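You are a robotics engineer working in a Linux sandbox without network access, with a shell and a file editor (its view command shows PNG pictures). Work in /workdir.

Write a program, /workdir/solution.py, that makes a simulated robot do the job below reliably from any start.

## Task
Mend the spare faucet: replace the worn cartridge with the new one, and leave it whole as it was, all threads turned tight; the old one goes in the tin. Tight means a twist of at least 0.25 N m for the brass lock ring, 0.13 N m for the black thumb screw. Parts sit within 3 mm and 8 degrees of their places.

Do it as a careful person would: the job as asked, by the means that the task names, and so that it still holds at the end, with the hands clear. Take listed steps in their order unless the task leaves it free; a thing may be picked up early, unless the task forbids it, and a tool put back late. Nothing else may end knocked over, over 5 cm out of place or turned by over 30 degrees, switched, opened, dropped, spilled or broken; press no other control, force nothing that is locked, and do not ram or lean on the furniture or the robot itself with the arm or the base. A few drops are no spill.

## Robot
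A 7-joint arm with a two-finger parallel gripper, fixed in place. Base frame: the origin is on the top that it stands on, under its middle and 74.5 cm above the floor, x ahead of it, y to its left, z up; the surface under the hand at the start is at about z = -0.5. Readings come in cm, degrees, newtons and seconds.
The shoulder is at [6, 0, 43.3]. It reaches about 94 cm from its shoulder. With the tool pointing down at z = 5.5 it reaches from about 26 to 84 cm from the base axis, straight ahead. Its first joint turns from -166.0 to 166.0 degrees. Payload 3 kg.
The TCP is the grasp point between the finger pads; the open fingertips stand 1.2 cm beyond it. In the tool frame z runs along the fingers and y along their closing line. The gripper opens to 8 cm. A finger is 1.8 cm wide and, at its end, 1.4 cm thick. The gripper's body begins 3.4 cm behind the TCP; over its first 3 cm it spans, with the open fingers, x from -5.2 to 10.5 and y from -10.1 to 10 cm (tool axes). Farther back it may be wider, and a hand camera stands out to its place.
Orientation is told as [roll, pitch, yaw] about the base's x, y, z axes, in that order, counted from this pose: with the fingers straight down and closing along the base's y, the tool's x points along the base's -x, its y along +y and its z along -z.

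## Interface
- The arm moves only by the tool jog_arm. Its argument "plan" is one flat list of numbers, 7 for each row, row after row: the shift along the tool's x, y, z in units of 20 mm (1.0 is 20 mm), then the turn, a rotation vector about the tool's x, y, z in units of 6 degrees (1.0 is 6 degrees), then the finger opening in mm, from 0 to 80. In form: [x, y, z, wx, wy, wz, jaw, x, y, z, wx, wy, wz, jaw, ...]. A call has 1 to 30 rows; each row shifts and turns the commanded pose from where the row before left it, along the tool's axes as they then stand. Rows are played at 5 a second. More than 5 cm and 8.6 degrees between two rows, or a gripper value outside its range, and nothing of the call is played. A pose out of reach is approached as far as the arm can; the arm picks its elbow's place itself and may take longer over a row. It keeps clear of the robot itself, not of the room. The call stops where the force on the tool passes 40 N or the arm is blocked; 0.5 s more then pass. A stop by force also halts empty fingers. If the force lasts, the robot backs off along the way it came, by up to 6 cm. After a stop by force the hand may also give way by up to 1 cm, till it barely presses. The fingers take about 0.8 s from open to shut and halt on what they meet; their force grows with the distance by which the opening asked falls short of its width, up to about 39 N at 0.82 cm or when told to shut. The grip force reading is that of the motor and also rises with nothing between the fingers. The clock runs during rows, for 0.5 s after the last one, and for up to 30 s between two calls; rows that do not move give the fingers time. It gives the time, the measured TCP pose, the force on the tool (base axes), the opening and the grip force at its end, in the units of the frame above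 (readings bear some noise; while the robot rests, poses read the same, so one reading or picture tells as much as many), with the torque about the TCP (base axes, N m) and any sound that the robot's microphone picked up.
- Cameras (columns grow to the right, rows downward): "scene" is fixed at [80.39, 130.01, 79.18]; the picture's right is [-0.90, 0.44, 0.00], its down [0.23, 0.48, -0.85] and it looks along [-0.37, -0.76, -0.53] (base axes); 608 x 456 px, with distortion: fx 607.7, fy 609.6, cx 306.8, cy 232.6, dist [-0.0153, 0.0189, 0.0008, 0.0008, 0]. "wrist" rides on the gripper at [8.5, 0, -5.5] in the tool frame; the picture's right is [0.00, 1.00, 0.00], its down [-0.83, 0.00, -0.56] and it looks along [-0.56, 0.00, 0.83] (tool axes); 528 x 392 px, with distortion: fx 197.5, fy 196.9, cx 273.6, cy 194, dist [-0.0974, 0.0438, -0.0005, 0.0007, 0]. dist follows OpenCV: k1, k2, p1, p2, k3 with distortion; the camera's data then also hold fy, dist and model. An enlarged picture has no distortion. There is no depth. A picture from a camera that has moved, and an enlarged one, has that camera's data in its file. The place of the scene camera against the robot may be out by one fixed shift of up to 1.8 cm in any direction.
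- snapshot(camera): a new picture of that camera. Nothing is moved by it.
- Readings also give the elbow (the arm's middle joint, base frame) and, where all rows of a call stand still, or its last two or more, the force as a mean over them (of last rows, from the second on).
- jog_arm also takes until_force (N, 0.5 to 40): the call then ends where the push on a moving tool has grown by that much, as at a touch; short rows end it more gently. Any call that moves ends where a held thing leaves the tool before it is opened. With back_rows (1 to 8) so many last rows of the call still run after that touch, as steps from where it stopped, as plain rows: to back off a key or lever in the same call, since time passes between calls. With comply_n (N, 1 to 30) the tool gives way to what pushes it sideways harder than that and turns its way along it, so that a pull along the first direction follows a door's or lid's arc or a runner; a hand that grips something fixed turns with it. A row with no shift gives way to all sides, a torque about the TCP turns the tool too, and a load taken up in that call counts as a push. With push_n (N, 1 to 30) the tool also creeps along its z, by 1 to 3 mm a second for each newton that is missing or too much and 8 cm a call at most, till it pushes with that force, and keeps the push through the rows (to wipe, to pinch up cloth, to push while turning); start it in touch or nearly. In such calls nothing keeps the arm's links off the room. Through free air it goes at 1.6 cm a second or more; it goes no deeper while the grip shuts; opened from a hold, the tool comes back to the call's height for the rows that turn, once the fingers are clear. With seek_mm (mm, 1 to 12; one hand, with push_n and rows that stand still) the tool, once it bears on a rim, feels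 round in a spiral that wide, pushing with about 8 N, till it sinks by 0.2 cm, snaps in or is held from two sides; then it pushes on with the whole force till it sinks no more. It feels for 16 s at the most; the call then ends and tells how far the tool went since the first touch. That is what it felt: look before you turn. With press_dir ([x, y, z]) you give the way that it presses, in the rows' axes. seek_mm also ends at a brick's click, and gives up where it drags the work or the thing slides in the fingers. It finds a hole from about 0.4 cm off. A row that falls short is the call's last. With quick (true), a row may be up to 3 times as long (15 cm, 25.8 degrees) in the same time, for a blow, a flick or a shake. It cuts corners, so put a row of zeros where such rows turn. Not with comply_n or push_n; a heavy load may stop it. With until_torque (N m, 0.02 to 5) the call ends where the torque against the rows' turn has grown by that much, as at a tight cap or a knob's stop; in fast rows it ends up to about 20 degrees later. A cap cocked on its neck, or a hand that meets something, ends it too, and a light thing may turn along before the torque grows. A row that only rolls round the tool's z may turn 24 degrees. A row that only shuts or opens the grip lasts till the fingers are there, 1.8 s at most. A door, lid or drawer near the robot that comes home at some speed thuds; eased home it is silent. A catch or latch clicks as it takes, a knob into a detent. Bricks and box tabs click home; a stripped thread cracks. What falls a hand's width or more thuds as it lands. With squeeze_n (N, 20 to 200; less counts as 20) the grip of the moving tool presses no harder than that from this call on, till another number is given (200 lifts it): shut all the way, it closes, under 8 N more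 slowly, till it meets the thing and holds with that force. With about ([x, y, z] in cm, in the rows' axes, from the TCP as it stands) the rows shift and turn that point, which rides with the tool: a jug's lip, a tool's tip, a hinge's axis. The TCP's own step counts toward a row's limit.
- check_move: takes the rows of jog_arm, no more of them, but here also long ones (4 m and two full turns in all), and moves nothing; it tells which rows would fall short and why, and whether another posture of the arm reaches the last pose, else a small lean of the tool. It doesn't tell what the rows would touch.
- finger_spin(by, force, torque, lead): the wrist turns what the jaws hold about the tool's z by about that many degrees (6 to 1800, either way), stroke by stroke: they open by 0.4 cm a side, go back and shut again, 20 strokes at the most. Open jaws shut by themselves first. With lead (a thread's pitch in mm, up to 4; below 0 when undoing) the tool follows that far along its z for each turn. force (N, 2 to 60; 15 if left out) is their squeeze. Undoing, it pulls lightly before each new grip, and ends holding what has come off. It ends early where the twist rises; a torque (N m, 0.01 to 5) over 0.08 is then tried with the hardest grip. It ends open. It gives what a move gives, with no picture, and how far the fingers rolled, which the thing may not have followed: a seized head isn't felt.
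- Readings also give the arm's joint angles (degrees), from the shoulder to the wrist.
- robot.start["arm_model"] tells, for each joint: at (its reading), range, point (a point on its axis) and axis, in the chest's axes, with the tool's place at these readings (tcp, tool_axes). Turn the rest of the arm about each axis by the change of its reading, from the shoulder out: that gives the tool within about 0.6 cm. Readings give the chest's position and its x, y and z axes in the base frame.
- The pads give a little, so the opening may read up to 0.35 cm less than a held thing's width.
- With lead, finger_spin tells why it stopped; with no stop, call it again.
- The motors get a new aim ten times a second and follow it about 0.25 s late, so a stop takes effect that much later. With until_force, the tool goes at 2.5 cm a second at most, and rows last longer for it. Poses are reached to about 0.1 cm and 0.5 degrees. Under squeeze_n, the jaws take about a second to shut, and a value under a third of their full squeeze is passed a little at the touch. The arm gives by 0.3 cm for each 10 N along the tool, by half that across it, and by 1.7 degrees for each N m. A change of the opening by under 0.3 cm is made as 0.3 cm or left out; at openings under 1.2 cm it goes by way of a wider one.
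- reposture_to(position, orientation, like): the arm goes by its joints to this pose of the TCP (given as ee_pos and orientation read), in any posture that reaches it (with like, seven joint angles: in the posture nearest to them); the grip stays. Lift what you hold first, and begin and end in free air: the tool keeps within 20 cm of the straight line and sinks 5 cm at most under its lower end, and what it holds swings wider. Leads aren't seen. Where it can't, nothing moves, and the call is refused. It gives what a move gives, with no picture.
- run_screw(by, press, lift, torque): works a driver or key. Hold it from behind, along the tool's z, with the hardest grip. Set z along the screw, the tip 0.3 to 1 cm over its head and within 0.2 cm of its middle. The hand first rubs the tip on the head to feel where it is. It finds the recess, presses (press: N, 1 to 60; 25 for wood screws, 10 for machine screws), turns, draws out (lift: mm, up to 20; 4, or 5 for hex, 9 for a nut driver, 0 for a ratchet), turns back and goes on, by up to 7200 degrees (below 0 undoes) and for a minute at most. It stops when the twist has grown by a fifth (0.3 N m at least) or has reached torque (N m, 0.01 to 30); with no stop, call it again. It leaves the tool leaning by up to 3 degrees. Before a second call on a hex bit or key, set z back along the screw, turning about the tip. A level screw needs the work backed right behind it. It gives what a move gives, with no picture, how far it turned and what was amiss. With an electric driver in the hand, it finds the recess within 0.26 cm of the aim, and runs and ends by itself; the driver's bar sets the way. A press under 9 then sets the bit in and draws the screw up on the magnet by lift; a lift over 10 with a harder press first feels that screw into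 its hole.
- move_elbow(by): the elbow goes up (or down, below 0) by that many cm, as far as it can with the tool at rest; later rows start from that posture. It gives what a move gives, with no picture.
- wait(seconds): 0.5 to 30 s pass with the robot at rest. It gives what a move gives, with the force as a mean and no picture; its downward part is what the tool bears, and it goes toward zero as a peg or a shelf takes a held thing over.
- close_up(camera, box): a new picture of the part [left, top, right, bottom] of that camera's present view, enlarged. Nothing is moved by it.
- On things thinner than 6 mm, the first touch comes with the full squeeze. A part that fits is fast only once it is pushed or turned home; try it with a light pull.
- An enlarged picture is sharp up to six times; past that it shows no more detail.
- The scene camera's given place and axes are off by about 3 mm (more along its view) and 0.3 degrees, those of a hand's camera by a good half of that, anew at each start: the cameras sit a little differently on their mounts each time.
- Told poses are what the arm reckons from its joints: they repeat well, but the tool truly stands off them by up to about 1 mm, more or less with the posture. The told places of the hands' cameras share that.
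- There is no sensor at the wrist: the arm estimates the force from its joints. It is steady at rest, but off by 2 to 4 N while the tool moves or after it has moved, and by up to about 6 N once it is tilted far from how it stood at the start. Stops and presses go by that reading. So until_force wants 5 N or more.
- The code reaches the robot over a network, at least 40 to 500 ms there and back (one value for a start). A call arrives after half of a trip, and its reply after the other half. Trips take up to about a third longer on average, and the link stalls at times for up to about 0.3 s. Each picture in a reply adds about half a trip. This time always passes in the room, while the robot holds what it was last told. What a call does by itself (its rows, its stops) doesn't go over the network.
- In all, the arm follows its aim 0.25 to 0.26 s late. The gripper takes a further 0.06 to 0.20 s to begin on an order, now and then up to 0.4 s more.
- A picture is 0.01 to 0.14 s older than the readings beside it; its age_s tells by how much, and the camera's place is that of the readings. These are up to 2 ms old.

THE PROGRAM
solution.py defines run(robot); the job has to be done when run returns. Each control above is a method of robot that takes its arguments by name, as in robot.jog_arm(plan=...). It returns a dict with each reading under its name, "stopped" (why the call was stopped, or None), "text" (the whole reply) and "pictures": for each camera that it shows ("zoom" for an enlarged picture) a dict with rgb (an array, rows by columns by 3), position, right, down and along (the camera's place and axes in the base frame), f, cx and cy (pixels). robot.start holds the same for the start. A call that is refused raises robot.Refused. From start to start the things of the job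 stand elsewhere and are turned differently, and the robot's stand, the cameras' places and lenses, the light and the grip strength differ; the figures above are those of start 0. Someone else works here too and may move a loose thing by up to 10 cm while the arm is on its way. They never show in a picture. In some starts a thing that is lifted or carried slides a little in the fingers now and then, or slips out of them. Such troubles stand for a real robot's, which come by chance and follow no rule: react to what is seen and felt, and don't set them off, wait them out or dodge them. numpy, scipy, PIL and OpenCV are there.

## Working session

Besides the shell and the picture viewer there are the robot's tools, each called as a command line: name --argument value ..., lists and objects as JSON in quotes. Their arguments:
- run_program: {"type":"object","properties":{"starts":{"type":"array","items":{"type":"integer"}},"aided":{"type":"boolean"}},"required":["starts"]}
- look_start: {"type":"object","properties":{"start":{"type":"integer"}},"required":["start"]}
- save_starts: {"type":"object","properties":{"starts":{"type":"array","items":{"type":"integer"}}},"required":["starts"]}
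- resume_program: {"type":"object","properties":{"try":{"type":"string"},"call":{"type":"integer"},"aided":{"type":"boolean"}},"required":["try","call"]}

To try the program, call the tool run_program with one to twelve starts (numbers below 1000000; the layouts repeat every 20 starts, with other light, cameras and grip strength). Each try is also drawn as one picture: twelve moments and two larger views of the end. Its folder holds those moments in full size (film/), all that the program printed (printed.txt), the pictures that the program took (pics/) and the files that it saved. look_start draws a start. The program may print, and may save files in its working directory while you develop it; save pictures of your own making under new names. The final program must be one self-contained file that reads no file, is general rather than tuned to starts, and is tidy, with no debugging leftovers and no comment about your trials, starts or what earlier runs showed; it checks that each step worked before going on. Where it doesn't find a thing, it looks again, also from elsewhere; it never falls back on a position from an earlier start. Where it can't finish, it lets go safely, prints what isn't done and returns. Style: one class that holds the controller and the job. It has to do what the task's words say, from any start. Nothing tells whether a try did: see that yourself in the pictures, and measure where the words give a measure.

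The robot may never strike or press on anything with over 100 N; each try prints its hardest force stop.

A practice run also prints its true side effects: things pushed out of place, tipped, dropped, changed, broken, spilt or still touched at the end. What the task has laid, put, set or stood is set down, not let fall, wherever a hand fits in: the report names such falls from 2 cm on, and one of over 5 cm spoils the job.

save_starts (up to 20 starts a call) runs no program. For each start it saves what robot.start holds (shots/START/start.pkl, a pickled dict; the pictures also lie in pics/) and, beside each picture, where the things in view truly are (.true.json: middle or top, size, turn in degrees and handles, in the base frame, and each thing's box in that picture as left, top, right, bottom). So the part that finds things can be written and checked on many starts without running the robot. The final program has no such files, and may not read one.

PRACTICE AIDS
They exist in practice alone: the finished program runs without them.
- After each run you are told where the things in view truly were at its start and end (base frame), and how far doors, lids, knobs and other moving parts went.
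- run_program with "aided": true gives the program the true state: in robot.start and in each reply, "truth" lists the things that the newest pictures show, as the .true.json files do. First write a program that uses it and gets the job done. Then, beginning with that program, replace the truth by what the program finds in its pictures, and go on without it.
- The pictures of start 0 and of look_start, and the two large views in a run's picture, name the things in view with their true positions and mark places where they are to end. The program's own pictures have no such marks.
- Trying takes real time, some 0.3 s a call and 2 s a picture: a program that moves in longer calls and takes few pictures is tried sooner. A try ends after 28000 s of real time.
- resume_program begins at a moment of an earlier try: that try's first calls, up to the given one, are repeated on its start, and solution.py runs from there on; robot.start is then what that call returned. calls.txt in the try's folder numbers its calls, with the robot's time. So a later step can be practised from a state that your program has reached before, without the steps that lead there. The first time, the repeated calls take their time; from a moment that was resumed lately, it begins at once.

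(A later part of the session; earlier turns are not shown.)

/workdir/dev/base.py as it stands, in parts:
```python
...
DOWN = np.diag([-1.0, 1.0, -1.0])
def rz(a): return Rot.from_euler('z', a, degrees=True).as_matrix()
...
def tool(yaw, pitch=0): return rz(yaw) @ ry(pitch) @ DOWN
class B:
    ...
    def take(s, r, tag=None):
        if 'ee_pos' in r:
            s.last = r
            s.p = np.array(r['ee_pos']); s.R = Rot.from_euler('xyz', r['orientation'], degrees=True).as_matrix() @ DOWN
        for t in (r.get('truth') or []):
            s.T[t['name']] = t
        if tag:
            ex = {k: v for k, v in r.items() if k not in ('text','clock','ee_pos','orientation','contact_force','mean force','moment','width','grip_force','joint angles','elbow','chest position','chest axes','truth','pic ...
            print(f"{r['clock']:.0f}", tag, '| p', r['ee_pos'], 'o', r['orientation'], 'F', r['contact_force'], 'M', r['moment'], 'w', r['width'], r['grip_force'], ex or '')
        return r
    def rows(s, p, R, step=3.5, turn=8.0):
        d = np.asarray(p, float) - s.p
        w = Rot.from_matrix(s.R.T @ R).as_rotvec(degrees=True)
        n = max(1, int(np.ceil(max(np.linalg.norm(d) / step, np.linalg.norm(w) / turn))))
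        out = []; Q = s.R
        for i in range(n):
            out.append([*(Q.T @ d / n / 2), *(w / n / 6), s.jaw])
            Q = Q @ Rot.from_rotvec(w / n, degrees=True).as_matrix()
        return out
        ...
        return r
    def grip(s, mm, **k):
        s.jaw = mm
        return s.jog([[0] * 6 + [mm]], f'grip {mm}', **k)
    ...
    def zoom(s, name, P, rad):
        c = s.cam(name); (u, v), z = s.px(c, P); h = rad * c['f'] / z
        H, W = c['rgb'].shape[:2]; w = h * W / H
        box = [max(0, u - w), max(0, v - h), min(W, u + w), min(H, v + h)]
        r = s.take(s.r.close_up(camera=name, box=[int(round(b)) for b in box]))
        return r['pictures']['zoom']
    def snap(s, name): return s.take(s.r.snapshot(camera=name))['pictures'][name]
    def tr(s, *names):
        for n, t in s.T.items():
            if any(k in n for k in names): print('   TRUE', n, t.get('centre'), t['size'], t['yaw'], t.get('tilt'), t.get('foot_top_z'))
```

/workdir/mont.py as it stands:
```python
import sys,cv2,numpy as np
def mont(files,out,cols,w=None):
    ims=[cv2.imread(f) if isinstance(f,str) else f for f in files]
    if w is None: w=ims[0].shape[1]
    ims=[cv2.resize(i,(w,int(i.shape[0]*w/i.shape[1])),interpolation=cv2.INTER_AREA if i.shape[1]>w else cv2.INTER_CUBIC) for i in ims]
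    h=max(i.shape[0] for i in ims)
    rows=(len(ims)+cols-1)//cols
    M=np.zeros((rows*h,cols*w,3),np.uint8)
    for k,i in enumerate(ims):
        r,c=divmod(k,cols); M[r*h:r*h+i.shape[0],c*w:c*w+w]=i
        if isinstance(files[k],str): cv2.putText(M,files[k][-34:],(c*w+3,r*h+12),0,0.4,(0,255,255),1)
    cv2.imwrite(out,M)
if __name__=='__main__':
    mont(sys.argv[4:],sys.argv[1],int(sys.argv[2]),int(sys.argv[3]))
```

```bash
cd /workdir; python3 - <<'E'
s=open('dev/base.py').read()
a=s.index("    def rows("); b=s.index("    def grip(")
s=s[:a]+'''    def yaw_of(s, R, p):
        Q = R @ DOWN
        y = np.degrees(np.arctan2(Q[1, 0] - Q[0, 1], Q[0, 0] + Q[1, 1]))
        mid = np.degrees(np.arctan2(p[1], p[0] - 6)) + 45
        return mid + (y - mid + 180) % 360 - 180
    def rows(s, p, R, step=3.5, turn=8.0):
        if not hasattr(s, 'cp'): s.cp, s.cR = s.p.copy(), s.R.copy()
        p = np.asarray(p, float); d = p - s.cp
        y0, y1 = s.yaw_of(s.cR, s.cp), s.yaw_of(R, p)
        L0, L1 = rz(-y0) @ s.cR, rz(-y1) @ R
        w = Rot.from_matrix(L0.T @ L1).as_rotvec(degrees=True)
        n = max(1, int(np.ceil(max(np.linalg.norm(d) / step, (np.linalg.norm(w) + abs(y1 - y0)) / turn))))
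        out = []; Q = s.cR
        for i in range(1, n + 1):
            N = rz(y0 + (y1 - y0) * i / n) @ L0 @ Rot.from_rotvec(w * i / n, degrees=True).as_matrix()
            out.append([*(Q.T @ d / n / 2), *(Rot.from_matrix(Q.T @ N).as_rotvec(degrees=True) / 6), s.jaw]); Q = N
        return out
    def sync(s): s.cp, s.cR = s.p.copy(), s.R.copy()
    def jog(s, rows, tag='jog', **k):
        if not hasattr(s, 'cp'): s.sync()
        r = s.take(s.r.jog_arm(plan=[float(v) for r in rows for v in r], **k), tag)
        for w in rows:
            s.cp = s.cp + s.cR @ np.array(w[:3]) * 2; s.cR = s.cR @ Rot.from_rotvec(np.array(w[3:6]) * 6, degrees=True).as_matrix()
        if r['stopped'] or 'push_n' in k or 'comply_n' in k or np.linalg.norm(s.cp - s.p) > 0.5: s.sync()
        return r
    def spin(s, **k):
        r = s.take(s.r.finger_spin(**k), f'spin {k}'); s.sync(); print('   J', r['joint angles']); return r
    def move(s, p, R=None, step=3.5, tag='move', turn=8, **k):
        if not hasattr(s, 'cp'): s.sync()
        R = s.cR if R is None else R
        rows = s.rows(p, R, step, turn)
        for i in range(0, len(rows), 30):
            r = s.jog(rows[i:i + 30], f'{tag} {np.round(p,2)}', **k)
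            if r['stopped']: break
        return r
'''+s[b:]
open('dev/base.py','w').write(s)
E
cat > dev/e2.py <<'E'
def run(robot):
    b = B(robot); b.jaw = 0
    A = np.array([24.3, 46.5, 0]); yaw = 79; Z = np.array([0, 0, 1.])
    U = rz(yaw)[:, 0]; V = rz(yaw)[:, 1]
    b.grip(55)
    b.move(A + 20 * Z)
    b.move(A + 20 * Z, tool(yaw + 90))
    print(robot.check_move(plan=[1, 0, 0, 0, 0, 0, 50]))
    print(robot.check_move(plan=[1, 0, 0, 0, 0, 0, 50, 0, -30, 0, 0, 0, 0, 50]))
    b.move(A + 13.6 * Z, until_force=8)
    b.grip(0, squeeze_n=30)
    b.zoom('wrist', A + 13.7 * Z, 4.5)
    b.move(A + 18 * Z, until_force=15)
    b.zoom('scene', A + 15 * Z, 5); b.zoom('wrist', A + 15 * Z, 5); b.tr('screw', 'lever', 'cartr', 'dome', 'ring')
    P = A - 3 * U + 9 * V + 12 * U
    P = A - 10 * U + 9 * V
    b.move(P + 18 * Z); b.move(P + 4 * Z)
    b.move(P + 1 * Z, step=0.2, until_force=6)
    b.zoom('scene', P + 2 * Z, 6)
    b.grip(55)
    b.move(P + 8 * Z)
    b.zoom('scene', P + 2 * Z, 6); b.zoom('wrist', P + 2 * Z, 6); b.tr('screw', 'lever')
    b.move(P + 20 * Z); b.move(A + 20 * Z, tool(yaw + 45)); b.grip(75)
    b.move(A + 16 * Z)
    b.zoom('wrist', A + 11 * Z, 4.5)
    b.move(A + 11 * Z, step=0.4, until_force=6)
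    b.zoom('wrist', A + 11 * Z, 4.5); b.zoom('scene', A + 11 * Z, 5); b.tr('cartr', 'dome', 'ring')
    b.grip(0)
    b.move(A + 18 * Z, until_force=25)
    b.zoom('wrist', A + 14 * Z, 5.5); b.zoom('scene', A + 13 * Z, 6); b.tr('cartr', 'dome', 'ring')
E
cat dev/base.py dev/e2.py > solution.py
```

```text
(no output)
```

resume_program --try "003_start1" --call 21 --aided true

```text
start 1: the program ran to its end; ended at 178 s after 33 calls; force stops 1, the hardest at 83 N; side effects: bt body was pushed out of place; picture: runs/005_start1/film.png
truly, at the start (base frame, cm): new cartridge middle [21.2, 30.7, 3.5], turned -32.0 degrees; tap lever middle [21.1, 47.2, 13.1], turned -101.0 degrees; chrome dome middle [24.3, 46.5, 10.2], turned -101.0 degrees; black thumb screw middle [24.3, 46.5, 13.7], turned 116.0 degrees; scrap top [19.2, 69.1, 0.3], turned -101.0 degrees; spare faucet middle [21.2, 47.1, 4.9], turned -101.0 degrees; tap parts board middle [19.0, 47.6, -0.5], turned -101.0 degrees; tin middle [19.2, 69.1, 1.1], turned -101.0 degrees
truly, at the end (base frame, cm): new cartridge middle [21.2, 30.7, 3.5], turned -32.0 degrees; tap lever middle [10.0, 39.3, 1.1], turned -104.0 degrees; brass lock ring middle [19.8, 41.2, 9.9], turned 119.0 degrees; chrome dome middle [19.8, 41.2, 10.2], turned -104.0 degrees; black thumb screw middle [12.7, 38.6, 2.7], turned 110.0 degrees; worn cartridge middle [19.8, 41.2, 9.7], turned -102.0 degrees; scrap top [19.2, 69.1, 0.3], turned -101.0 degrees; spare faucet middle [16.8, 42.0, 4.9], turned -104.0 degrees; tap parts board middle [19.0, 47.5, -0.5], turned -101.0 degrees; tap leaflet middle [46.1, 34.2, 13.0], turned -100.0 degrees; tin middle [19.2, 69.1, 1.1], turned -101.0 degrees
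[1.6, 0.5, 1.1] M [0.12, 0.11, -0.01] w 5.45 0.0 {'stops so far': '1, the hardest at 83 N'}
157 move [13.56 38.4   8.  ] | p [13.54, 38.31, 8.02] o [-0.6, -0.1, 169.2] F [-0.1, -0.1, -2.2] M [0.02, 0.13, -0.33] w 5.45 0.0 {'stops so far': '1, the hardest at 83 N'}
   TRUE tap lever [10.0, 39.3, 1.1] [3.7, 10.2, 2.7] -104.0 21 [-2.0, 4.2]
   TRUE black thumb screw [12.7, 38.6, 2.7] [2.1, 2.1, 2.4] 110.0 21 [1.1, 4.4]
160 move [13.56 38.4  20.  ] | p [13.62, 38.42, 19.93] o [-0.6, -0.1, 169.1] F [1.1, -0.2, -0.6] M [0.05, 0.07, -0.14] w 5.45 0.1 {'stops so far': '1, the hardest at 83 N'}
162 move [24.3 46.5 20. ] | p [24.41, 46.53, 19.92] o [0.6, 0.1, 123.9] F [-0.9, -0.9, -0.1] M [0.02, -0.04, -0.2] w 5.45 0.0 {'stops so far': '1, the hardest at 83 N'}
164 grip 75 | p [24.4, 46.5, 19.93] o [0.4, 0.1, 124.1] F [-0.9, -0.7, -0.3] M [0.03, -0.03, -0.2] w 7.45 0.1 {'stops so far': '1, the hardest at 83 N'}
165 move [24.3 46.5 16. ] | p [24.29, 46.47, 15.91] o [0.5, 0.1, 124.2] F [0.1, 0.5, 1.0] M [0.15, 0.05, 0.05] w 7.45 0.1 {'stops so far': '1, the hardest at 83 N'}
169 move [24.3 46.5 11. ] | p [24.31, 46.54, 12.55] o [0.6, 0.1, 124.1] F [0.8, -0.5, 3.1] M [0.06, 0.2, 0.13] w 7.45 0.1 {'stopped': "stopped in row 11: the force on the tool changed by as much as was asked; the commanded pose now lies on the row's line, as far along as the tool got", 'stops so far': '1, the hardest at 83 N', 'stopped in row 11': "the force on the tool changed by as much as was asked; the commanded pose now lies on the row's line, as far along as the tool got"}
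   TRUE new cartridge [21.2, 30.7, 3.5] [3.3, 3.3, 7.1] -32.0 0 [-0.1, 7.0]
   TRUE chrome dome [19.8, 41.2, 10.2] [5.2, 5.2, 2.8] -104.0 0 [8.8, 11.6]
   TRUE worn cartridge [19.8, 41.2, 9.7] [3.3, 3.3, 7.1] -102.0 0 [6.1, 13.2]
   TRUE brass lock ring [19.8, 41.2, 9.9] [4.5, 4.5, 1.7] 119.0 0 [9.1, 10.8]
174 grip 0 | p [24.33, 46.45, 12.52] o [0.2, 0.3, 123.9] F [1.3, 0.6, 0.6] M [-0.08, 0.26, 0.04] w 0.0 14.4 {'stops so far': '1, the hardest at 83 N'}
177 move [24.3 46.5 18. ] | p [24.31, 46.44, 17.96] o [0.2, 0.3, 124.0] F [-0.9, 0.8, -1.5] M [0.02, -0.03, -0.12] w 0.0 14.8 {'stops so far': '1, the hardest at 83 N'}
   TRUE new cartridge [21.2, 30.7, 3.5] [3.3, 3.3, 7.1] -32.0 0 [-0.1, 7.0]
   TRUE chrome dome [19.8, 41.2, 10.2] [5.2, 5.2, 2.8] -104.0 0 [8.8, 11.6]
   TRUE worn cartridge [19.8, 41.2, 9.7] [3.3, 3.3, 7.1] -102.0 0 [6.1, 13.2]
   TRUE brass lock ring [19.8, 41.2, 9.9] [4.5, 4.5, 1.7] 119.0 0 [9.1, 10.8]
```

```bash
cd /workdir; head -22 runs/005_start1/printed.txt | cut -c1-600; python3 mont.py m1.png 4 480 $(ls runs/005_start1/pics/*zoom.png | tail -n 11 | head -8)
```

```text
132 grip 55 | p [24.22, 46.51, 16.06] o [0.9, 0.1, -100.5] F [-0.7, 1.0, -0.4] M [-0.06, -0.07, -0.17] w 5.53 0.0 
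133 move [24.3 46.5 20. ] | p [24.28, 46.43, 20.0] o [0.9, 0.1, -100.5] F [0.1, 0.2, -1.2] M [-0.15, 0.14, -0.15] w 5.53 0.0 
136 move [24.3 46.5 20. ] | p [24.33, 46.48, 20.03] o [0.0, 0.0, 169.1] F [-0.1, 0.7, -0.1] M [-0.09, 0.12, 0.02] w 5.53 0.1 
{'stopped': None, 'text': 'every row is in reach', 'every row is in reach': '', 'truth': [{'name': 'new cartridge', 'centre': [21.2, 30.7, 3.5], 'size': [3.3, 3.3, 7.1], 'yaw': -32.0, 'tilt': 0, 'foot_top_z': [-0.1, 7.0]}, {'name': 'tap lever', 'centre': [21.1, 47.2, 13.0], 'size': [3.7, 10.2, 2.7], 'yaw': -101.0, 'tilt': 4, 'foot_top_z': [11.2, 14.7]}, {'name': 'chrome dome', 'centre': [24.3, 46.5, 10.2], 'size': [5.2, 5.2, 2.8], 'yaw': -101.0, 'tilt': 0, 'foot_top_z': [8.8, 11.6]}, {'name': 'black thumb screw', 'centre': [24.3, 46.5, 14.0], 'size': [2.1, 2.1, 2.4], 'yaw': 113.0, 'tilt': 0, '
{'stopped': None, 'text': 'would fall short: row 2 (row 2: the arm is stretched; short by 29.3 cm and 0.0 degrees; no clear posture reaches the last pose from here)', 'would fall short': 'row 2 (row 2: the arm is stretched; short by 29.3 cm and 0.0 degrees; no clear posture reaches the last pose from here)', 'truth': [{'name': 'new cartridge', 'centre': [21.2, 30.7, 3.5], 'size': [3.3, 3.3, 7.1], 'yaw': -32.0, 'tilt': 0, 'foot_top_z': [-0.1, 7.0]}, {'name': 'tap lever', 'centre': [21.1, 47.2, 13.0], 'size': [3.7, 10.2, 2.7], 'yaw': -101.0, 'tilt': 4, 'foot_top_z': [11.2, 14.7]}, {'name': 'chro
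141 move [24.3 46.5 13.6] | p [24.34, 46.49, 13.64] o [0.0, 0.0, 169.3] F [0.7, 0.6, 0.7] M [-0.09, 0.17, 0.09] w 5.53 0.0 
143 grip 0 | p [24.3, 46.49, 13.64] o [0.0, 0.0, 169.3] F [0.3, 0.6, 0.8] M [-0.06, 0.12, 0.11] w 3.62 27.3 
146 move [24.3 46.5 18. ] | p [24.36, 46.47, 13.98] o [-0.1, 0.0, 169.3] F [0.7, 0.6, -1.5] M [0.01, 0.06, -0.04] w 3.62 27.2 {'stopped': "stopped in row 1: the force on the tool changed by as much as was asked; the commanded pose now lies on the row's line, as far along as the tool got", 'stopped in row 1': "the force on the tool changed by as much as was asked; the commanded pose now lies on the row's line, as far along as the tool got"}
   TRUE new cartridge [21.2, 30.7, 3.5] [3.3, 3.3, 7.1] -32.0 0 [-0.1, 7.0]
   TRUE tap lever [21.1, 47.1, 13.4] [3.7, 10.2, 2.7] -102.0 0 [12.1, 14.8]
   TRUE chrome dome [24.4, 46.4, 10.2] [5.2, 5.2, 2.8] -102.0 0 [8.8, 11.6]
   TRUE black thumb screw [24.4, 46.4, 14.0] [2.1, 2.1, 2.4] 118.0 0 [12.8, 15.2]
   TRUE worn cartridge [24.4, 46.4, 9.7] [3.3, 3.3, 7.1] -102.0 1 [6.1, 13.3]
150 move [13.56 38.4  18.  ] | p [13.54, 38.4, 18.09] o [-0.2, 0.0, 169.1] F [0.6, 0.6, -1.1] M [-0.12, 0.06, 0.09] w 3.65 23.4 
152 move [13.56 38.4   4.  ] | p [13.59, 38.48, 7.16] o [-0.6, -0.1, 169.2] F [0.7, -0.6, 3.1] M [0.19, 0.09, 0.08] w 3.65 23.6 {'stopped': 'stopped in row 4: the force on the tool passed its limit at 83 N (the readings are from after the stop); the commanded pose is now the measured one', 'stops so far': '1, the hardest at 83 N', 'stopped in row 4': 'the force on the tool passed its limit at 83 N (the readings are from after the stop); the commanded pose is now the measured one'}
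154 move [13.56 38.4   1.  ] | p [13.51, 38.46, 7.22] o [-0.6, -0.1, 169.2] F [0.3, -0.3, 0.2] M [0.26, 0.25, -0.02] w 3.65 23.2 {'stopped': "stopped in row 3: the force on the tool changed by as much as was asked; the commanded pose now lies on the row's line, as far along as the tool got", 'stops so far': '1, the hardest at 83 N', 'stopped in row 3': "the force on the tool changed by as much as was asked; the commanded pose now lies on the row's line, as far along as the tool got"}
156 grip 55 | p [13.53, 38.46, 7.22] o [-0.6, -0.1, 169.1] F [1.6, 0.5, 1.1] M [0.12, 0.11, -0.01] w 5.45 0.0 {'stops so far': '1, the hardest at 83 N'}
157 move [13.56 38.4   8.  ] | p [13.54, 38.31, 8.02] o [-0.6, -0.1, 169.2] F [-0.1, -0.1, -2.2] M [0.02, 0.13, -0.33] w 5.45 0.0 {'stops so far': '1, the hardest at 83 N'}
   TRUE tap lever [10.0, 39.3, 1.1] [3.7, 10.2, 2.7] -104.0 21 [-2.0, 4.2]
   TRUE black thumb screw [12.7, 38.6, 2.7] [2.1, 2.1, 2.4] 110.0 21 [1.1, 4.4]
160 move [13.56 38.4  20.  ] | p [13.62, 38.42, 19.93] o [-0.6, -0.1, 169.1] F [1.1, -0.2, -0.6] M [0.05, 0.07, -0.14] w 5.45 0.1 {'stops so far': '1, the hardest at 83 N'}
162 move [24.3 46.5 20. ] | p [24.41, 46.53, 19.92] o [0.6, 0.1, 123.9] F [-0.9, -0.9, -0.1] M [0.02, -0.04, -0.2] w 5.45 0.0 {'stops so far': '1, the hardest at 83 N'}
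```

View /workdir/m1.png

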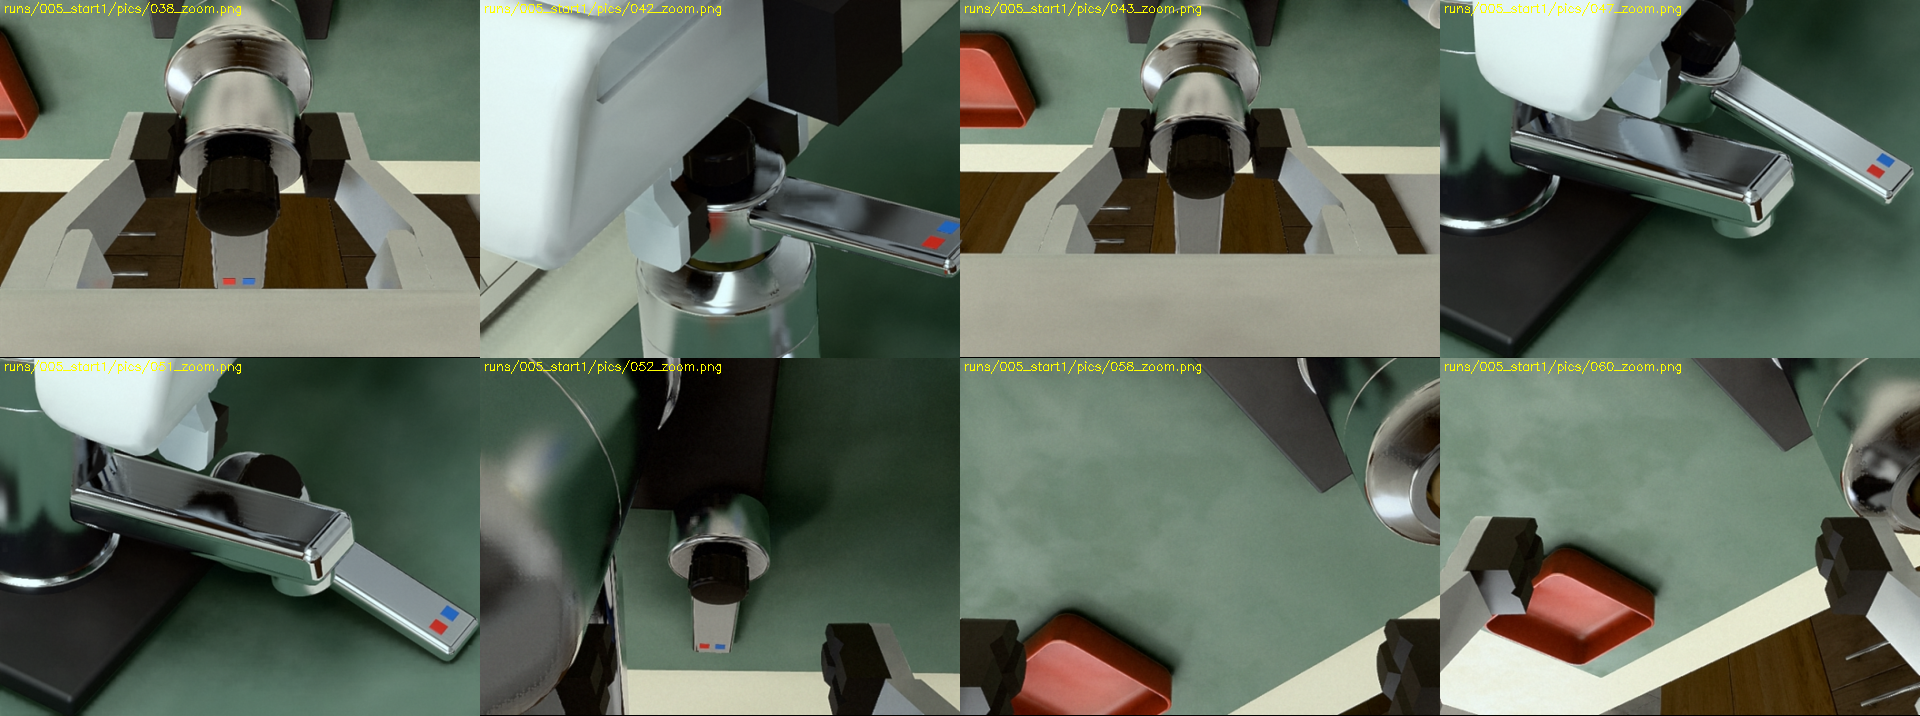

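```bash
cd /workdir; python3 - <<'E'
s=open('dev/base.py').read()
s=s.replace("""and v is not None}""","""and v is not None and not k.startswith(('stopped in','stops so'))}
            if 'stopped' in ex: ex['stopped'] = ex['stopped'][:90]""")
open('dev/base.py','w').write(s)
E
cat > dev/e2.py <<'E'
def run(robot):
    b = B(robot); b.jaw = 0
    A = np.array([24.28, 46.5, 0]); yaw = 79; Z = np.array([0, 0, 1.])
    def st(): b.snap('wrist'); b.tr('screw', 'faucet')
    b.move(A + 16.1 * Z, tool(150))
    st()
    for zl in (15.7, 15.6, 15.5, 15.4):
        print('--- down to', zl)
        b.move(A + zl * Z, step=0.1); st()
        for dz in (0.15, 0.3, 0.5):
            r = b.move(A + (zl + dz) * Z, step=0.1)
            if r['contact_force'][2] < -8: break
        st()
        if r['contact_force'][2] < -5:
            for k in range(1, 12):
                r = b.move(b.cp, tool(150 + 5 * k))
                if r['contact_force'][2] > -3: break
            st()
        b.move(A + 16.1 * Z, step=0.1); b.move(A + 16.1 * Z, tool(150))
    print('--- drop')
    b.grip(35); st(); b.move(A + 15.5 * Z); b.grip(0); st()
    for dz in (0.1, 0.2, 0.3, 0.5):
        r = b.move(A + (15.5 + dz) * Z, step=0.1)
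        if r['contact_force'][2] < -8: break
    st()
    for k in range(1, 12):
        if r['contact_force'][2] > -3: break
        r = b.move(b.cp, tool(150 + 5 * k))
    st()
E
cat dev/base.py dev/e2.py > solution.py
```

```text
(no output)
```

resume_program --try "003_start1" --call 21 --aided true

```text
start 1: the program ran to its end; ended at 187 s after 45 calls; force stops 0; side effects: bt screw is still touched; picture: runs/006_start1/film.png
truly, at the start (base frame, cm): new cartridge middle [21.2, 30.7, 3.5], turned -32.0 degrees; tap lever middle [21.1, 47.2, 13.1], turned -101.0 degrees; chrome dome middle [24.3, 46.5, 10.2], turned -101.0 degrees; black thumb screw middle [24.3, 46.5, 13.7], turned 116.0 degrees; scrap top [19.2, 69.1, 0.3], turned -101.0 degrees; spare faucet middle [21.2, 47.1, 4.9], turned -101.0 degrees; tap parts board middle [19.0, 47.6, -0.5], turned -101.0 degrees; tin middle [19.2, 69.1, 1.1], turned -101.0 degrees
truly, at the end (base frame, cm): new cartridge middle [21.2, 30.7, 3.5], turned -32.0 degrees; tap lever middle [21.1, 47.2, 12.9], turned -101.0 degrees; chrome dome middle [24.3, 46.5, 10.2], turned -101.0 degrees; black thumb screw middle [24.3, 46.5, 14.5], turned 4.0 degrees; scrap top [19.2, 69.1, 0.3], turned -101.0 degrees; spare faucet middle [21.2, 47.1, 4.9], turned -101.0 degrees; tap parts board middle [19.0, 47.6, -0.5], turned -101.0 degrees; tap leaflet middle [46.1, 34.2, 13.0], turned -100.0 degrees; tin middle [19.2, 69.1, 1.1], turned -101.0 degrees
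12, 0.13] w 2.02 17.0 
   TRUE black thumb screw [24.3, 46.5, 14.0] [2.1, 2.1, 2.4] 4.0 0 [12.8, 15.2]
   TRUE spare faucet [21.2, 47.1, 4.9] [11.6, 16.8, 10.0] -101.0 0 [-0.1, 9.9]
169 move [24.28 46.5  15.55] | p [24.25, 46.55, 15.64] o [-0.1, 0.0, 150.4] F [-0.5, -0.6, 2.8] M [-0.06, 0.12, 0.13] w 2.02 16.5 
170 move [24.28 46.5  15.7 ] | p [24.25, 46.55, 15.64] o [-0.1, 0.0, 150.4] F [0.1, 1.4, -3.4] M [-0.03, 0.08, 0.14] w 2.02 16.6 
172 move [24.28 46.5  15.9 ] | p [24.23, 46.54, 15.94] o [-0.1, 0.0, 150.4] F [0.7, 1.2, -0.1] M [-0.18, 0.1, 0.03] w 2.02 16.9 
   TRUE black thumb screw [24.3, 46.5, 14.3] [2.1, 2.1, 2.4] 4.0 0 [13.1, 15.5]
   TRUE spare faucet [21.2, 47.1, 4.9] [11.6, 16.8, 10.0] -101.0 0 [-0.1, 9.9]
174 move [24.28 46.5  16.1 ] | p [24.22, 46.52, 16.17] o [-0.1, 0.0, 150.4] F [1.7, 0.9, -0.6] M [-0.14, 0.13, 0.02] w 2.02 16.4 
175 move [24.28 46.5  16.1 ] | p [24.22, 46.52, 16.16] o [-0.1, 0.0, 150.4] F [1.7, 0.9, -0.6] M [-0.13, 0.14, 0.01] w 2.02 16.7 
--- drop
176 grip 35 | p [24.22, 46.52, 16.16] o [-0.1, 0.0, 150.4] F [1.6, 0.8, -0.6] M [-0.13, 0.15, 0.01] w 3.52 0.0 
   TRUE black thumb screw [24.3, 46.5, 14.0] [2.1, 2.1, 2.4] 4.0 0 [12.8, 15.2]
   TRUE spare faucet [21.2, 47.1, 4.9] [11.6, 16.8, 10.0] -101.0 0 [-0.1, 9.9]
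178 move [24.28 46.5  15.5 ] | p [24.23, 46.53, 15.55] o [-0.1, 0.0, 150.4] F [0.7, -0.7, 2.3] M [0.06, 0.08, 0.1] w 3.52 0.1 
180 grip 0 | p [24.24, 46.53, 15.55] o [-0.1, 0.0, 150.4] F [0.7, -0.6, 2.1] M [0.02, 0.07, 0.07] w 2.02 16.9 
   TRUE black thumb screw [24.3, 46.5, 14.0] [2.1, 2.1, 2.4] 4.0 0 [12.8, 15.2]
   TRUE spare faucet [21.2, 47.1, 4.9] [11.6, 16.8, 10.0] -101.0 0 [-0.1, 9.9]
182 move [24.28 46.5  15.6 ] | p [24.24, 46.53, 15.55] o [0.0, 0.0, 150.4] F [1.0, 0.1, -0.7] M [0.04, 0.05, 0.08] w 2.02 17.0 
183 move [24.28 46.5  15.7 ] | p [24.24, 46.53, 15.78] o [0.0, 0.0, 150.4] F [0.1, -0.2, 1.0] M [0.07, 0.13, 0.0] w 2.02 16.8 
184 move [24.28 46.5  15.8 ] | p [24.26, 46.54, 15.84] o [0.0, 0.0, 150.4] F [-0.4, -0.1, 0.2] M [-0.1, 0.19, -0.15] w 2.02 16.9 
186 move [24.28 46.5  16.  ] | p [24.24, 46.53, 16.07] o [-0.1, 0.0, 150.4] F [0.2, -0.5, 0.6] M [0.14, 0.1, -0.17] w 2.02 16.2 
   TRUE black thumb screw [24.3, 46.5, 14.5] [2.1, 2.1, 2.4] 4.0 0 [13.3, 15.7]
   TRUE spare faucet [21.2, 47.1, 4.9] [11.6, 16.8, 10.0] -101.0 0 [-0.1, 9.9]
   TRUE black thumb screw [24.3, 46.5, 14.5] [2.1, 2.1, 2.4] 4.0 0 [13.3, 15.7]
   TRUE spare faucet [21.2, 47.1, 4.9] [11.6, 16.8, 10.0] -101.0 0 [-0.1, 9.9]
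```

```bash
cd /workdir; cat runs/006_start1/printed.txt | grep -v "spare faucet \[21.2, 47.1, 4.9\].*-101.0 0" | cut -c1-160
```

```text
134 move [24.28 46.5  16.1 ] | p [24.25, 46.51, 16.06] o [-0.1, 0.0, 150.3] F [0.0, 0.5, -0.4] M [-0.11, 0.21, 0.12] w 2.02 16.8 
   TRUE black thumb screw [24.3, 46.5, 14.5] [2.1, 2.1, 2.4] 4.0 1 [13.2, 15.7]
--- down to 15.7
136 move [24.28 46.5  15.7 ] | p [24.23, 46.51, 15.72] o [-0.1, 0.0, 150.4] F [-0.3, 1.3, -0.4] M [-0.11, -0.06, 0.12] w 2.02 16.5 
   TRUE black thumb screw [24.3, 46.5, 14.1] [2.1, 2.1, 2.4] 4.0 1 [12.9, 15.4]
138 move [24.28 46.5  15.85] | p [24.24, 46.49, 15.85] o [0.0, 0.0, 150.4] F [0.3, 0.8, -0.9] M [-0.08, 0.01, 0.04] w 2.02 16.4 
140 move [24.28 46.5  16.  ] | p [24.24, 46.5, 16.0] o [-0.1, 0.0, 150.4] F [0.4, 0.6, -1.4] M [0.0, 0.0, -0.11] w 2.02 16.7 
141 move [24.28 46.5  16.2 ] | p [24.23, 46.52, 16.18] o [-0.1, 0.0, 150.4] F [-0.1, 0.1, -2.1] M [0.05, 0.0, -0.17] w 2.02 16.6 
   TRUE black thumb screw [24.3, 46.5, 14.6] [2.1, 2.1, 2.4] 4.0 1 [13.4, 15.8]
143 move [24.28 46.5  16.1 ] | p [24.24, 46.51, 16.08] o [0.0, 0.0, 150.4] F [0.1, 0.3, -1.0] M [-0.07, -0.04, -0.06] w 2.02 16.5 
144 move [24.28 46.5  16.1 ] | p [24.24, 46.52, 16.09] o [-0.1, 0.0, 150.4] F [0.1, 0.4, -1.1] M [-0.09, -0.04, -0.05] w 2.02 16.5 
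--- down to 15.6
146 move [24.28 46.5  15.6 ] | p [24.24, 46.54, 15.58] o [0.0, 0.0, 150.4] F [-0.2, 1.6, -2.6] M [0.07, 0.08, -0.03] w 2.02 16.3 
   TRUE black thumb screw [24.3, 46.5, 14.0] [2.1, 2.1, 2.4] 4.0 0 [12.8, 15.2]
148 move [24.28 46.5  15.75] | p [24.24, 46.56, 15.81] o [-0.1, 0.0, 150.4] F [-1.1, 0.3, -1.4] M [0.1, 0.0, -0.04] w 2.02 16.3 
150 move [24.28 46.5  15.9 ] | p [24.24, 46.54, 15.92] o [-0.1, 0.0, 150.4] F [-0.8, -0.1, -1.5] M [0.16, -0.04, -0.01] w 2.02 16.5 
151 move [24.28 46.5  16.1 ] | p [24.23, 46.54, 16.12] o [-0.1, 0.0, 150.4] F [-0.3, -0.1, -1.5] M [0.01, 0.14, -0.12] w 2.02 17.0 
   TRUE black thumb screw [24.3, 46.5, 14.5] [2.1, 2.1, 2.4] 4.0 0 [13.3, 15.7]
153 move [24.28 46.5  16.1 ] | p [24.22, 46.54, 16.11] o [-0.1, 0.0, 150.4] F [-0.3, -0.2, -1.5] M [0.03, 0.13, -0.14] w 2.02 16.6 
154 move [24.28 46.5  16.1 ] | p [24.22, 46.54, 16.11] o [-0.1, 0.0, 150.4] F [-0.3, -0.2, -1.5] M [0.02, 0.13, -0.15] w 2.02 16.6 
--- down to 15.5
156 move [24.28 46.5  15.5 ] | p [24.24, 46.55, 15.6] o [-0.1, 0.0, 150.4] F [1.2, 1.1, 0.5] M [0.09, -0.03, 0.01] w 2.02 16.3 
   TRUE black thumb screw [24.3, 46.5, 14.0] [2.1, 2.1, 2.4] 4.0 0 [12.8, 15.2]
159 move [24.28 46.5  15.65] | p [24.24, 46.55, 15.6] o [-0.1, 0.0, 150.4] F [1.2, 1.7, -2.6] M [0.13, -0.03, 0.01] w 2.02 17.0 
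160 move [24.28 46.5  15.8 ] | p [24.25, 46.51, 15.8] o [-0.1, 0.0, 150.4] F [0.2, 0.5, 0.1] M [-0.02, 0.08, -0.01] w 2.02 16.8 
161 move [24.28 46.5  16.  ] | p [24.22, 46.53, 16.05] o [-0.1, 0.0, 150.4] F [0.3, -0.7, -1.7] M [0.17, -0.07, -0.17] w 2.02 16.9 
   TRUE black thumb screw [24.3, 46.5, 14.4] [2.1, 2.1, 2.4] 4.0 0 [13.2, 15.6]
163 move [24.28 46.5  16.1 ] | p [24.24, 46.53, 16.15] o [-0.1, 0.0, 150.4] F [0.6, -0.1, -1.9] M [0.06, -0.06, -0.1] w 2.02 15.9 
164 move [24.28 46.5  16.1 ] | p [24.24, 46.52, 16.15] o [-0.1, 0.0, 150.4] F [0.6, -0.1, -2.0] M [0.06, -0.08, -0.1] w 2.02 16.9 
--- down to 15.4
167 move [24.28 46.5  15.4 ] | p [24.25, 46.55, 15.64] o [-0.1, 0.0, 150.4] F [-0.8, -1.5, 5.3] M [-0.09, 0.12, 0.13] w 2.02 17.0 
   TRUE black thumb screw [24.3, 46.5, 14.0] [2.1, 2.1, 2.4] 4.0 0 [12.8, 15.2]
169 move [24.28 46.5  15.55] | p [24.25, 46.55, 15.64] o [-0.1, 0.0, 150.4] F [-0.5, -0.6, 2.8] M [-0.06, 0.12, 0.13] w 2.02 16.5 
170 move [24.28 46.5  15.7 ] | p [24.25, 46.55, 15.64] o [-0.1, 0.0, 150.4] F [0.1, 1.4, -3.4] M [-0.03, 0.08, 0.14] w 2.02 16.6 
172 move [24.28 46.5  15.9 ] | p [24.23, 46.54, 15.94] o [-0.1, 0.0, 150.4] F [0.7, 1.2, -0.1] M [-0.18, 0.1, 0.03] w 2.02 16.9 
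   TRUE black thumb screw [24.3, 46.5, 14.3] [2.1, 2.1, 2.4] 4.0 0 [13.1, 15.5]
174 move [24.28 46.5  16.1 ] | p [24.22, 46.52, 16.17] o [-0.1, 0.0, 150.4] F [1.7, 0.9, -0.6] M [-0.14, 0.13, 0.02] w 2.02 16.4 
175 move [24.28 46.5  16.1 ] | p [24.22, 46.52, 16.16] o [-0.1, 0.0, 150.4] F [1.7, 0.9, -0.6] M [-0.13, 0.14, 0.01] w 2.02 16.7 
--- drop
176 grip 35 | p [24.22, 46.52, 16.16] o [-0.1, 0.0, 150.4] F [1.6, 0.8, -0.6] M [-0.13, 0.15, 0.01] w 3.52 0.0 
   TRUE black thumb screw [24.3, 46.5, 14.0] [2.1, 2.1, 2.4] 4.0 0 [12.8, 15.2]
178 move [24.28 46.5  15.5 ] | p [24.23, 46.53, 15.55] o [-0.1, 0.0, 150.4] F [0.7, -0.7, 2.3] M [0.06, 0.08, 0.1] w 3.52 0.1 
180 grip 0 | p [24.24, 46.53, 15.55] o [-0.1, 0.0, 150.4] F [0.7, -0.6, 2.1] M [0.02, 0.07, 0.07] w 2.02 16.9 
   TRUE black thumb screw [24.3, 46.5, 14.0] [2.1, 2.1, 2.4] 4.0 0 [12.8, 15.2]
182 move [24.28 46.5  15.6 ] | p [24.24, 46.53, 15.55] o [0.0, 0.0, 150.4] F [1.0, 0.1, -0.7] M [0.04, 0.05, 0.08] w 2.02 17.0 
183 move [24.28 46.5  15.7 ] | p [24.24, 46.53, 15.78] o [0.0, 0.0, 150.4] F [0.1, -0.2, 1.0] M [0.07, 0.13, 0.0] w 2.02 16.8 
184 move [24.28 46.5  15.8 ] | p [24.26, 46.54, 15.84] o [0.0, 0.0, 150.4] F [-0.4, -0.1, 0.2] M [-0.1, 0.19, -0.15] w 2.02 16.9 
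186 move [24.28 46.5  16.  ] | p [24.24, 46.53, 16.07] o [-0.1, 0.0, 150.4] F [0.2, -0.5, 0.6] M [0.14, 0.1, -0.17] w 2.02 16.2 
   TRUE black thumb screw [24.3, 46.5, 14.5] [2.1, 2.1, 2.4] 4.0 0 [13.3, 15.7]
   TRUE black thumb screw [24.3, 46.5, 14.5] [2.1, 2.1, 2.4] 4.0 0 [13.3, 15.7]
```

```bash
cd /workdir; cat > dev/e2.py <<'E'
def run(robot):
    b = B(robot); b.jaw = 0
    A = np.array([24.3, 46.5, 0]); yaw = 79; Z = np.array([0, 0, 1.])
    def st(): b.take(robot.wait(seconds=0.5)); b.tr('screw', 'faucet', 'lever')
    b.grip(55)
    b.move(A + 20 * Z)
    b.move(A + 20 * Z, tool(yaw + 90))
    b.move(A + 13.6 * Z, until_force=8)
    b.snap('wrist'); st()
    b.grip(0, squeeze_n=30); st()
    for dz in np.arange(0.15, 2.5, 0.15):
        r = b.move(A + (13.6 + dz) * Z, step=0.1); st()
        if r['contact_force'][2] < -12: break
    b.zoom('scene', A + 14 * Z, 3); b.zoom('wrist', A + 14 * Z, 3)
E
cat dev/base.py dev/e2.py > solution.py
```

```text
(no output)
```

resume_program --try "003_start1" --call 21 --aided true

```text
start 1: the program ran to its end; ended at 193 s after 44 calls; force stops 0; side effects: bt lever is still touched; picture: runs/007_start1/film.png
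truly, at the start (base frame, cm): new cartridge middle [21.2, 30.7, 3.5], turned -32.0 degrees; tap lever middle [21.1, 47.2, 13.1], turned -101.0 degrees; chrome dome middle [24.3, 46.5, 10.2], turned -101.0 degrees; black thumb screw middle [24.3, 46.5, 13.7], turned 116.0 degrees; scrap top [19.2, 69.1, 0.3], turned -101.0 degrees; spare faucet middle [21.2, 47.1, 4.9], turned -101.0 degrees; tap parts board middle [19.0, 47.6, -0.5], turned -101.0 degrees; tin middle [19.2, 69.1, 1.1], turned -101.0 degrees
truly, at the end (base frame, cm): new cartridge middle [21.2, 30.7, 3.5], turned -32.0 degrees; tap lever middle [21.0, 47.2, 15.3], turned -101.0 degrees; brass lock ring middle [24.3, 46.5, 9.9], turned 122.0 degrees; chrome dome middle [24.3, 46.5, 10.2], turned -101.0 degrees; black thumb screw middle [24.2, 46.6, 16.0], turned 118.0 degrees; worn cartridge middle [24.3, 46.5, 9.7], turned -101.0 degrees; scrap top [19.2, 69.1, 0.3], turned -101.0 degrees; spare faucet middle [21.2, 47.1, 4.9], turned -101.0 degrees; tap parts board middle [19.0, 47.6, -0.5], turned -101.0 degrees; tap leaflet middle [46.1, 34.2, 13.0], turned -100.0 degrees; tin middle [19.2, 69.1, 1.1], turned -101.0 degrees
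1] o [0.0, 0.0, 169.4] F [0.5, 0.8, -1.5] M [0.07, 0.16, -0.19] w 3.62 26.7 
   TRUE tap lever [21.0, 47.2, 14.4] [3.7, 10.2, 2.7] -101.0 4 [12.7, 16.1]
   TRUE black thumb screw [24.2, 46.5, 15.1] [2.1, 2.1, 2.4] 118.0 4 [13.8, 16.5]
   TRUE spare faucet [21.2, 47.1, 4.9] [11.6, 16.8, 10.0] -101.0 0 [-0.1, 9.9]
175 move [24.3  46.5  15.25] | p [24.34, 46.56, 15.2] o [0.0, 0.0, 169.4] F [1.0, 0.6, -2.1] M [0.07, 0.26, -0.14] w 3.62 27.3 
   TRUE tap lever [21.0, 47.2, 14.5] [3.7, 10.2, 2.7] -101.0 4 [12.8, 16.3]
   TRUE black thumb screw [24.2, 46.6, 15.3] [2.1, 2.1, 2.4] 118.0 4 [14.0, 16.6]
   TRUE spare faucet [21.2, 47.1, 4.9] [11.6, 16.8, 10.0] -101.0 0 [-0.1, 9.9]
177 move [24.3 46.5 15.4] | p [24.31, 46.55, 15.39] o [0.0, 0.0, 169.4] F [1.0, 0.4, -2.7] M [-0.05, 0.14, -0.13] w 3.62 26.8 
   TRUE tap lever [21.0, 47.2, 14.7] [3.7, 10.2, 2.7] -101.0 4 [13.0, 16.4]
   TRUE black thumb screw [24.2, 46.6, 15.5] [2.1, 2.1, 2.4] 118.0 4 [14.2, 16.8]
   TRUE spare faucet [21.2, 47.1, 4.9] [11.6, 16.8, 10.0] -101.0 0 [-0.1, 9.9]
180 move [24.3  46.5  15.55] | p [24.31, 46.53, 15.54] o [0.0, 0.0, 169.4] F [0.4, 0.2, -3.1] M [0.11, 0.0, -0.09] w 3.62 26.6 
   TRUE tap lever [21.0, 47.2, 14.9] [3.7, 10.2, 2.7] -101.0 4 [13.2, 16.6]
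   TRUE black thumb screw [24.2, 46.6, 15.6] [2.1, 2.1, 2.4] 118.0 4 [14.3, 16.9]
   TRUE spare faucet [21.2, 47.1, 4.9] [11.6, 16.8, 10.0] -101.0 0 [-0.1, 9.9]
183 move [24.3 46.5 15.7] | p [24.29, 46.57, 15.67] o [0.0, 0.0, 169.4] F [0.1, -0.1, -3.2] M [0.1, -0.04, -0.09] w 3.62 27.1 
   TRUE tap lever [21.0, 47.2, 15.0] [3.7, 10.2, 2.7] -101.0 4 [13.3, 16.7]
   TRUE black thumb screw [24.2, 46.6, 15.7] [2.1, 2.1, 2.4] 118.0 4 [14.4, 17.0]
   TRUE spare faucet [21.2, 47.1, 4.9] [11.6, 16.8, 10.0] -101.0 0 [-0.1, 9.9]
186 move [24.3  46.5  15.85] | p [24.3, 46.55, 15.84] o [0.0, 0.0, 169.4] F [0.3, -0.7, -2.7] M [0.16, 0.06, -0.16] w 3.62 27.4 
   TRUE tap lever [21.0, 47.2, 15.2] [3.7, 10.2, 2.7] -101.0 4 [13.5, 16.9]
   TRUE black thumb screw [24.2, 46.6, 15.9] [2.1, 2.1, 2.4] 118.0 4 [14.6, 17.2]
   TRUE spare faucet [21.2, 47.1, 4.9] [11.6, 16.8, 10.0] -101.0 0 [-0.1, 9.9]
189 move [24.3 46.5 16. ] | p [24.3, 46.54, 15.96] o [0.0, 0.0, 169.4] F [0.3, -0.4, -2.0] M [0.09, 0.0, -0.14] w 3.62 26.5 
   TRUE tap lever [21.0, 47.2, 15.3] [3.7, 10.2, 2.7] -101.0 4 [13.6, 17.0]
   TRUE black thumb screw [24.2, 46.6, 16.0] [2.1, 2.1, 2.4] 118.0 4 [14.7, 17.3]
   TRUE spare faucet [21.2, 47.1, 4.9] [11.6, 16.8, 10.0] -101.0 0 [-0.1, 9.9]
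```

```bash
cd /workdir; cat runs/007_start1/printed.txt | grep -v "spare faucet \[21.2, 47.1, 4.9\].*-101.0 0" | cut -c1-140 | sed -n 4,32p
```

```text
140 move [24.3 46.5 13.6] | p [24.31, 46.52, 13.59] o [0.0, 0.0, 169.4] F [-0.1, 0.4, 1.0] M [0.08, 0.0, 0.15] w 5.53 0.0 
   TRUE tap lever [21.1, 47.2, 13.0] [3.7, 10.2, 2.7] -101.0 4 [11.2, 14.7]
   TRUE black thumb screw [24.3, 46.5, 14.0] [2.1, 2.1, 2.4] 113.0 0 [12.8, 15.2]
144 grip 0 | p [24.32, 46.51, 13.61] o [0.0, 0.0, 169.4] F [-0.1, 0.2, 1.3] M [0.06, -0.01, 0.17] w 3.62 27.1 
   TRUE tap lever [21.1, 47.2, 12.9] [3.7, 10.2, 2.7] -101.0 4 [11.2, 14.7]
   TRUE black thumb screw [24.3, 46.5, 14.0] [2.1, 2.1, 2.4] 113.0 0 [12.8, 15.2]
147 move [24.3  46.5  13.75] | p [24.32, 46.51, 13.67] o [0.0, 0.0, 169.4] F [0.1, 0.9, -1.7] M [0.09, -0.05, 0.14] w 3.62 26.8 
   TRUE tap lever [21.0, 47.1, 13.0] [3.7, 10.2, 2.7] -101.0 4 [11.3, 14.7]
   TRUE black thumb screw [24.3, 46.5, 14.0] [2.1, 2.1, 2.4] 113.0 0 [12.8, 15.2]
150 move [24.3 46.5 13.9] | p [24.31, 46.47, 13.83] o [0.0, 0.0, 169.4] F [-0.3, 0.8, -3.5] M [0.11, 0.04, 0.09] w 3.62 27.4 
   TRUE tap lever [21.0, 47.1, 13.2] [3.7, 10.2, 2.7] -101.0 4 [11.4, 14.9]
   TRUE black thumb screw [24.3, 46.5, 14.0] [2.1, 2.1, 2.4] 113.0 0 [12.8, 15.2]
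152 move [24.3  46.5  14.05] | p [24.34, 46.5, 14.03] o [-0.1, 0.0, 169.4] F [-0.3, -0.7, -0.9] M [0.21, -0.03, 0.05] w 3.62 26.7 
   TRUE tap lever [21.1, 47.2, 13.4] [3.7, 10.2, 2.7] -101.0 4 [11.6, 15.1]
   TRUE black thumb screw [24.3, 46.5, 14.1] [2.1, 2.1, 2.4] 114.0 3 [12.9, 15.4]
155 move [24.3 46.5 14.2] | p [24.33, 46.51, 14.16] o [0.0, 0.0, 169.4] F [-0.3, -1.1, -0.5] M [0.18, 0.0, -0.08] w 3.62 27.0 
   TRUE tap lever [21.1, 47.2, 13.5] [3.7, 10.2, 2.7] -101.0 4 [11.8, 15.2]
   TRUE black thumb screw [24.3, 46.5, 14.2] [2.1, 2.1, 2.4] 118.0 4 [12.9, 15.5]
158 move [24.3  46.5  14.35] | p [24.34, 46.51, 14.4] o [0.0, 0.0, 169.4] F [0.1, -1.0, -1.0] M [0.13, 0.0, -0.06] w 3.62 27.1 
   TRUE tap lever [21.0, 47.2, 13.7] [3.7, 10.2, 2.7] -101.0 4 [12.0, 15.4]
   TRUE black thumb screw [24.2, 46.5, 14.4] [2.1, 2.1, 2.4] 118.0 4 [13.1, 15.7]
161 move [24.3 46.5 14.5] | p [24.33, 46.5, 14.48] o [0.0, 0.0, 169.4] F [0.2, 0.0, -1.0] M [0.04, 0.01, -0.08] w 3.62 26.7 
   TRUE tap lever [21.0, 47.2, 13.8] [3.7, 10.2, 2.7] -101.0 4 [12.1, 15.5]
   TRUE black thumb screw [24.2, 46.5, 14.5] [2.1, 2.1, 2.4] 118.0 4 [13.2, 15.8]
163 move [24.3  46.5  14.65] | p [24.31, 46.55, 14.62] o [0.0, 0.0, 169.4] F [0.3, 0.1, -1.7] M [0.02, -0.01, -0.19] w 3.62 26.7 
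   TRUE tap lever [21.0, 47.2, 14.0] [3.7, 10.2, 2.7] -101.0 4 [12.2, 15.7]
   TRUE black thumb screw [24.2, 46.5, 14.7] [2.1, 2.1, 2.4] 118.0 4 [13.4, 16.0]
166 move [24.3 46.5 14.8] | p [24.29, 46.52, 14.73] o [0.0, 0.0, 169.4] F [0.0, 0.5, -1.6] M [-0.02, 0.07, -0.15] w 3.62 27.3 
   TRUE tap lever [21.0, 47.2, 14.1] [3.7, 10.2, 2.7] -101.0 4 [12.4, 15.9]
```

```bash
cd /workdir; tail -3 runs/007_start1/calls.txt; cat > dev/e2.py <<'E'
def run(robot):
    b = B(robot); b.jaw = 0
    A = np.array([24.3, 46.5, 0]); yaw = 79; Z = np.array([0, 0, 1.])
    U = rz(yaw)[:, 0]; V = rz(yaw)[:, 1]
    def mv(*a, **k):
        r = b.move(*a, **k)
        if r['stopped']: raise SystemExit
    mv(A + 18 * Z, until_force=10)
    P = A + 13 * U - 2 * V
    P = A - 17 * U + 11 * V
    mv(P + 18 * Z, tool(yaw + 90, 17)); mv(P + 5 * Z, step=2)
    b.zoom('scene', P + 3 * Z, 7); b.tr('lever')
    b.move(P + 1 * Z, step=0.2, until_force=6)
    b.zoom('scene', P + 2 * Z, 6); b.tr('lever')
    b.grip(55)
    mv(b.p - 6 * b.R[:, 2])
    b.zoom('wrist', P + 2 * Z, 6); b.tr('screw', 'lever')
    mv(P + 20 * Z); b.jaw = 75; mv(A + 20 * Z, tool(yaw))
    mv(A + 16 * Z)
    b.zoom('wrist', A + 11 * Z, 4.5)
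    mv(A + 10.6 * Z, step=0.4, until_force=8)
    b.zoom('wrist', A + 11 * Z, 4.5); b.zoom('scene', A + 11 * Z, 5); b.tr('cartr', 'dome', 'ring')
    b.grip(0)
    mv(A + 17 * Z, step=0.3, until_force=12)
    b.zoom('wrist', A + 14 * Z, 5.5); b.zoom('scene', A + 13 * Z, 6); b.tr('cartr', 'dome', 'ring')
    P = A + 16 * U - 2 * V
    mv(P + 17 * Z); mv(P + 4 * Z, step=2)
    b.move(P + 1 * Z, step=0.2, until_force=6)
    b.grip(70); mv(P + 8 * Z); b.zoom('wrist', P + 1.5 * Z, 4.5); b.tr('dome')
    mv(P + 17 * Z); mv(A + 17 * Z, tool(yaw - 45))
    b.zoom('wrist', A + 11 * Z, 4.5)
    mv(A + 10.6 * Z, step=0.4, until_force=8)
    b.grip(0, squeeze_n=200)
    b.zoom('wrist', A + 11 * Z, 4.5); b.zoom('scene', A + 11 * Z, 5); b.tr('cartr', 'ring')
    for k in range(1, 7):
        b.move(b.cp, tool(yaw - 45 + 4 * k))
    b.snap('wrist'); b.tr('cartr', 'ring', 'faucet')
E
cat dev/base.py dev/e2.py > solution.py
```

```text
63 191.2 s close_up
64 191.9 s snapshot
65 192.7 s close_up
```

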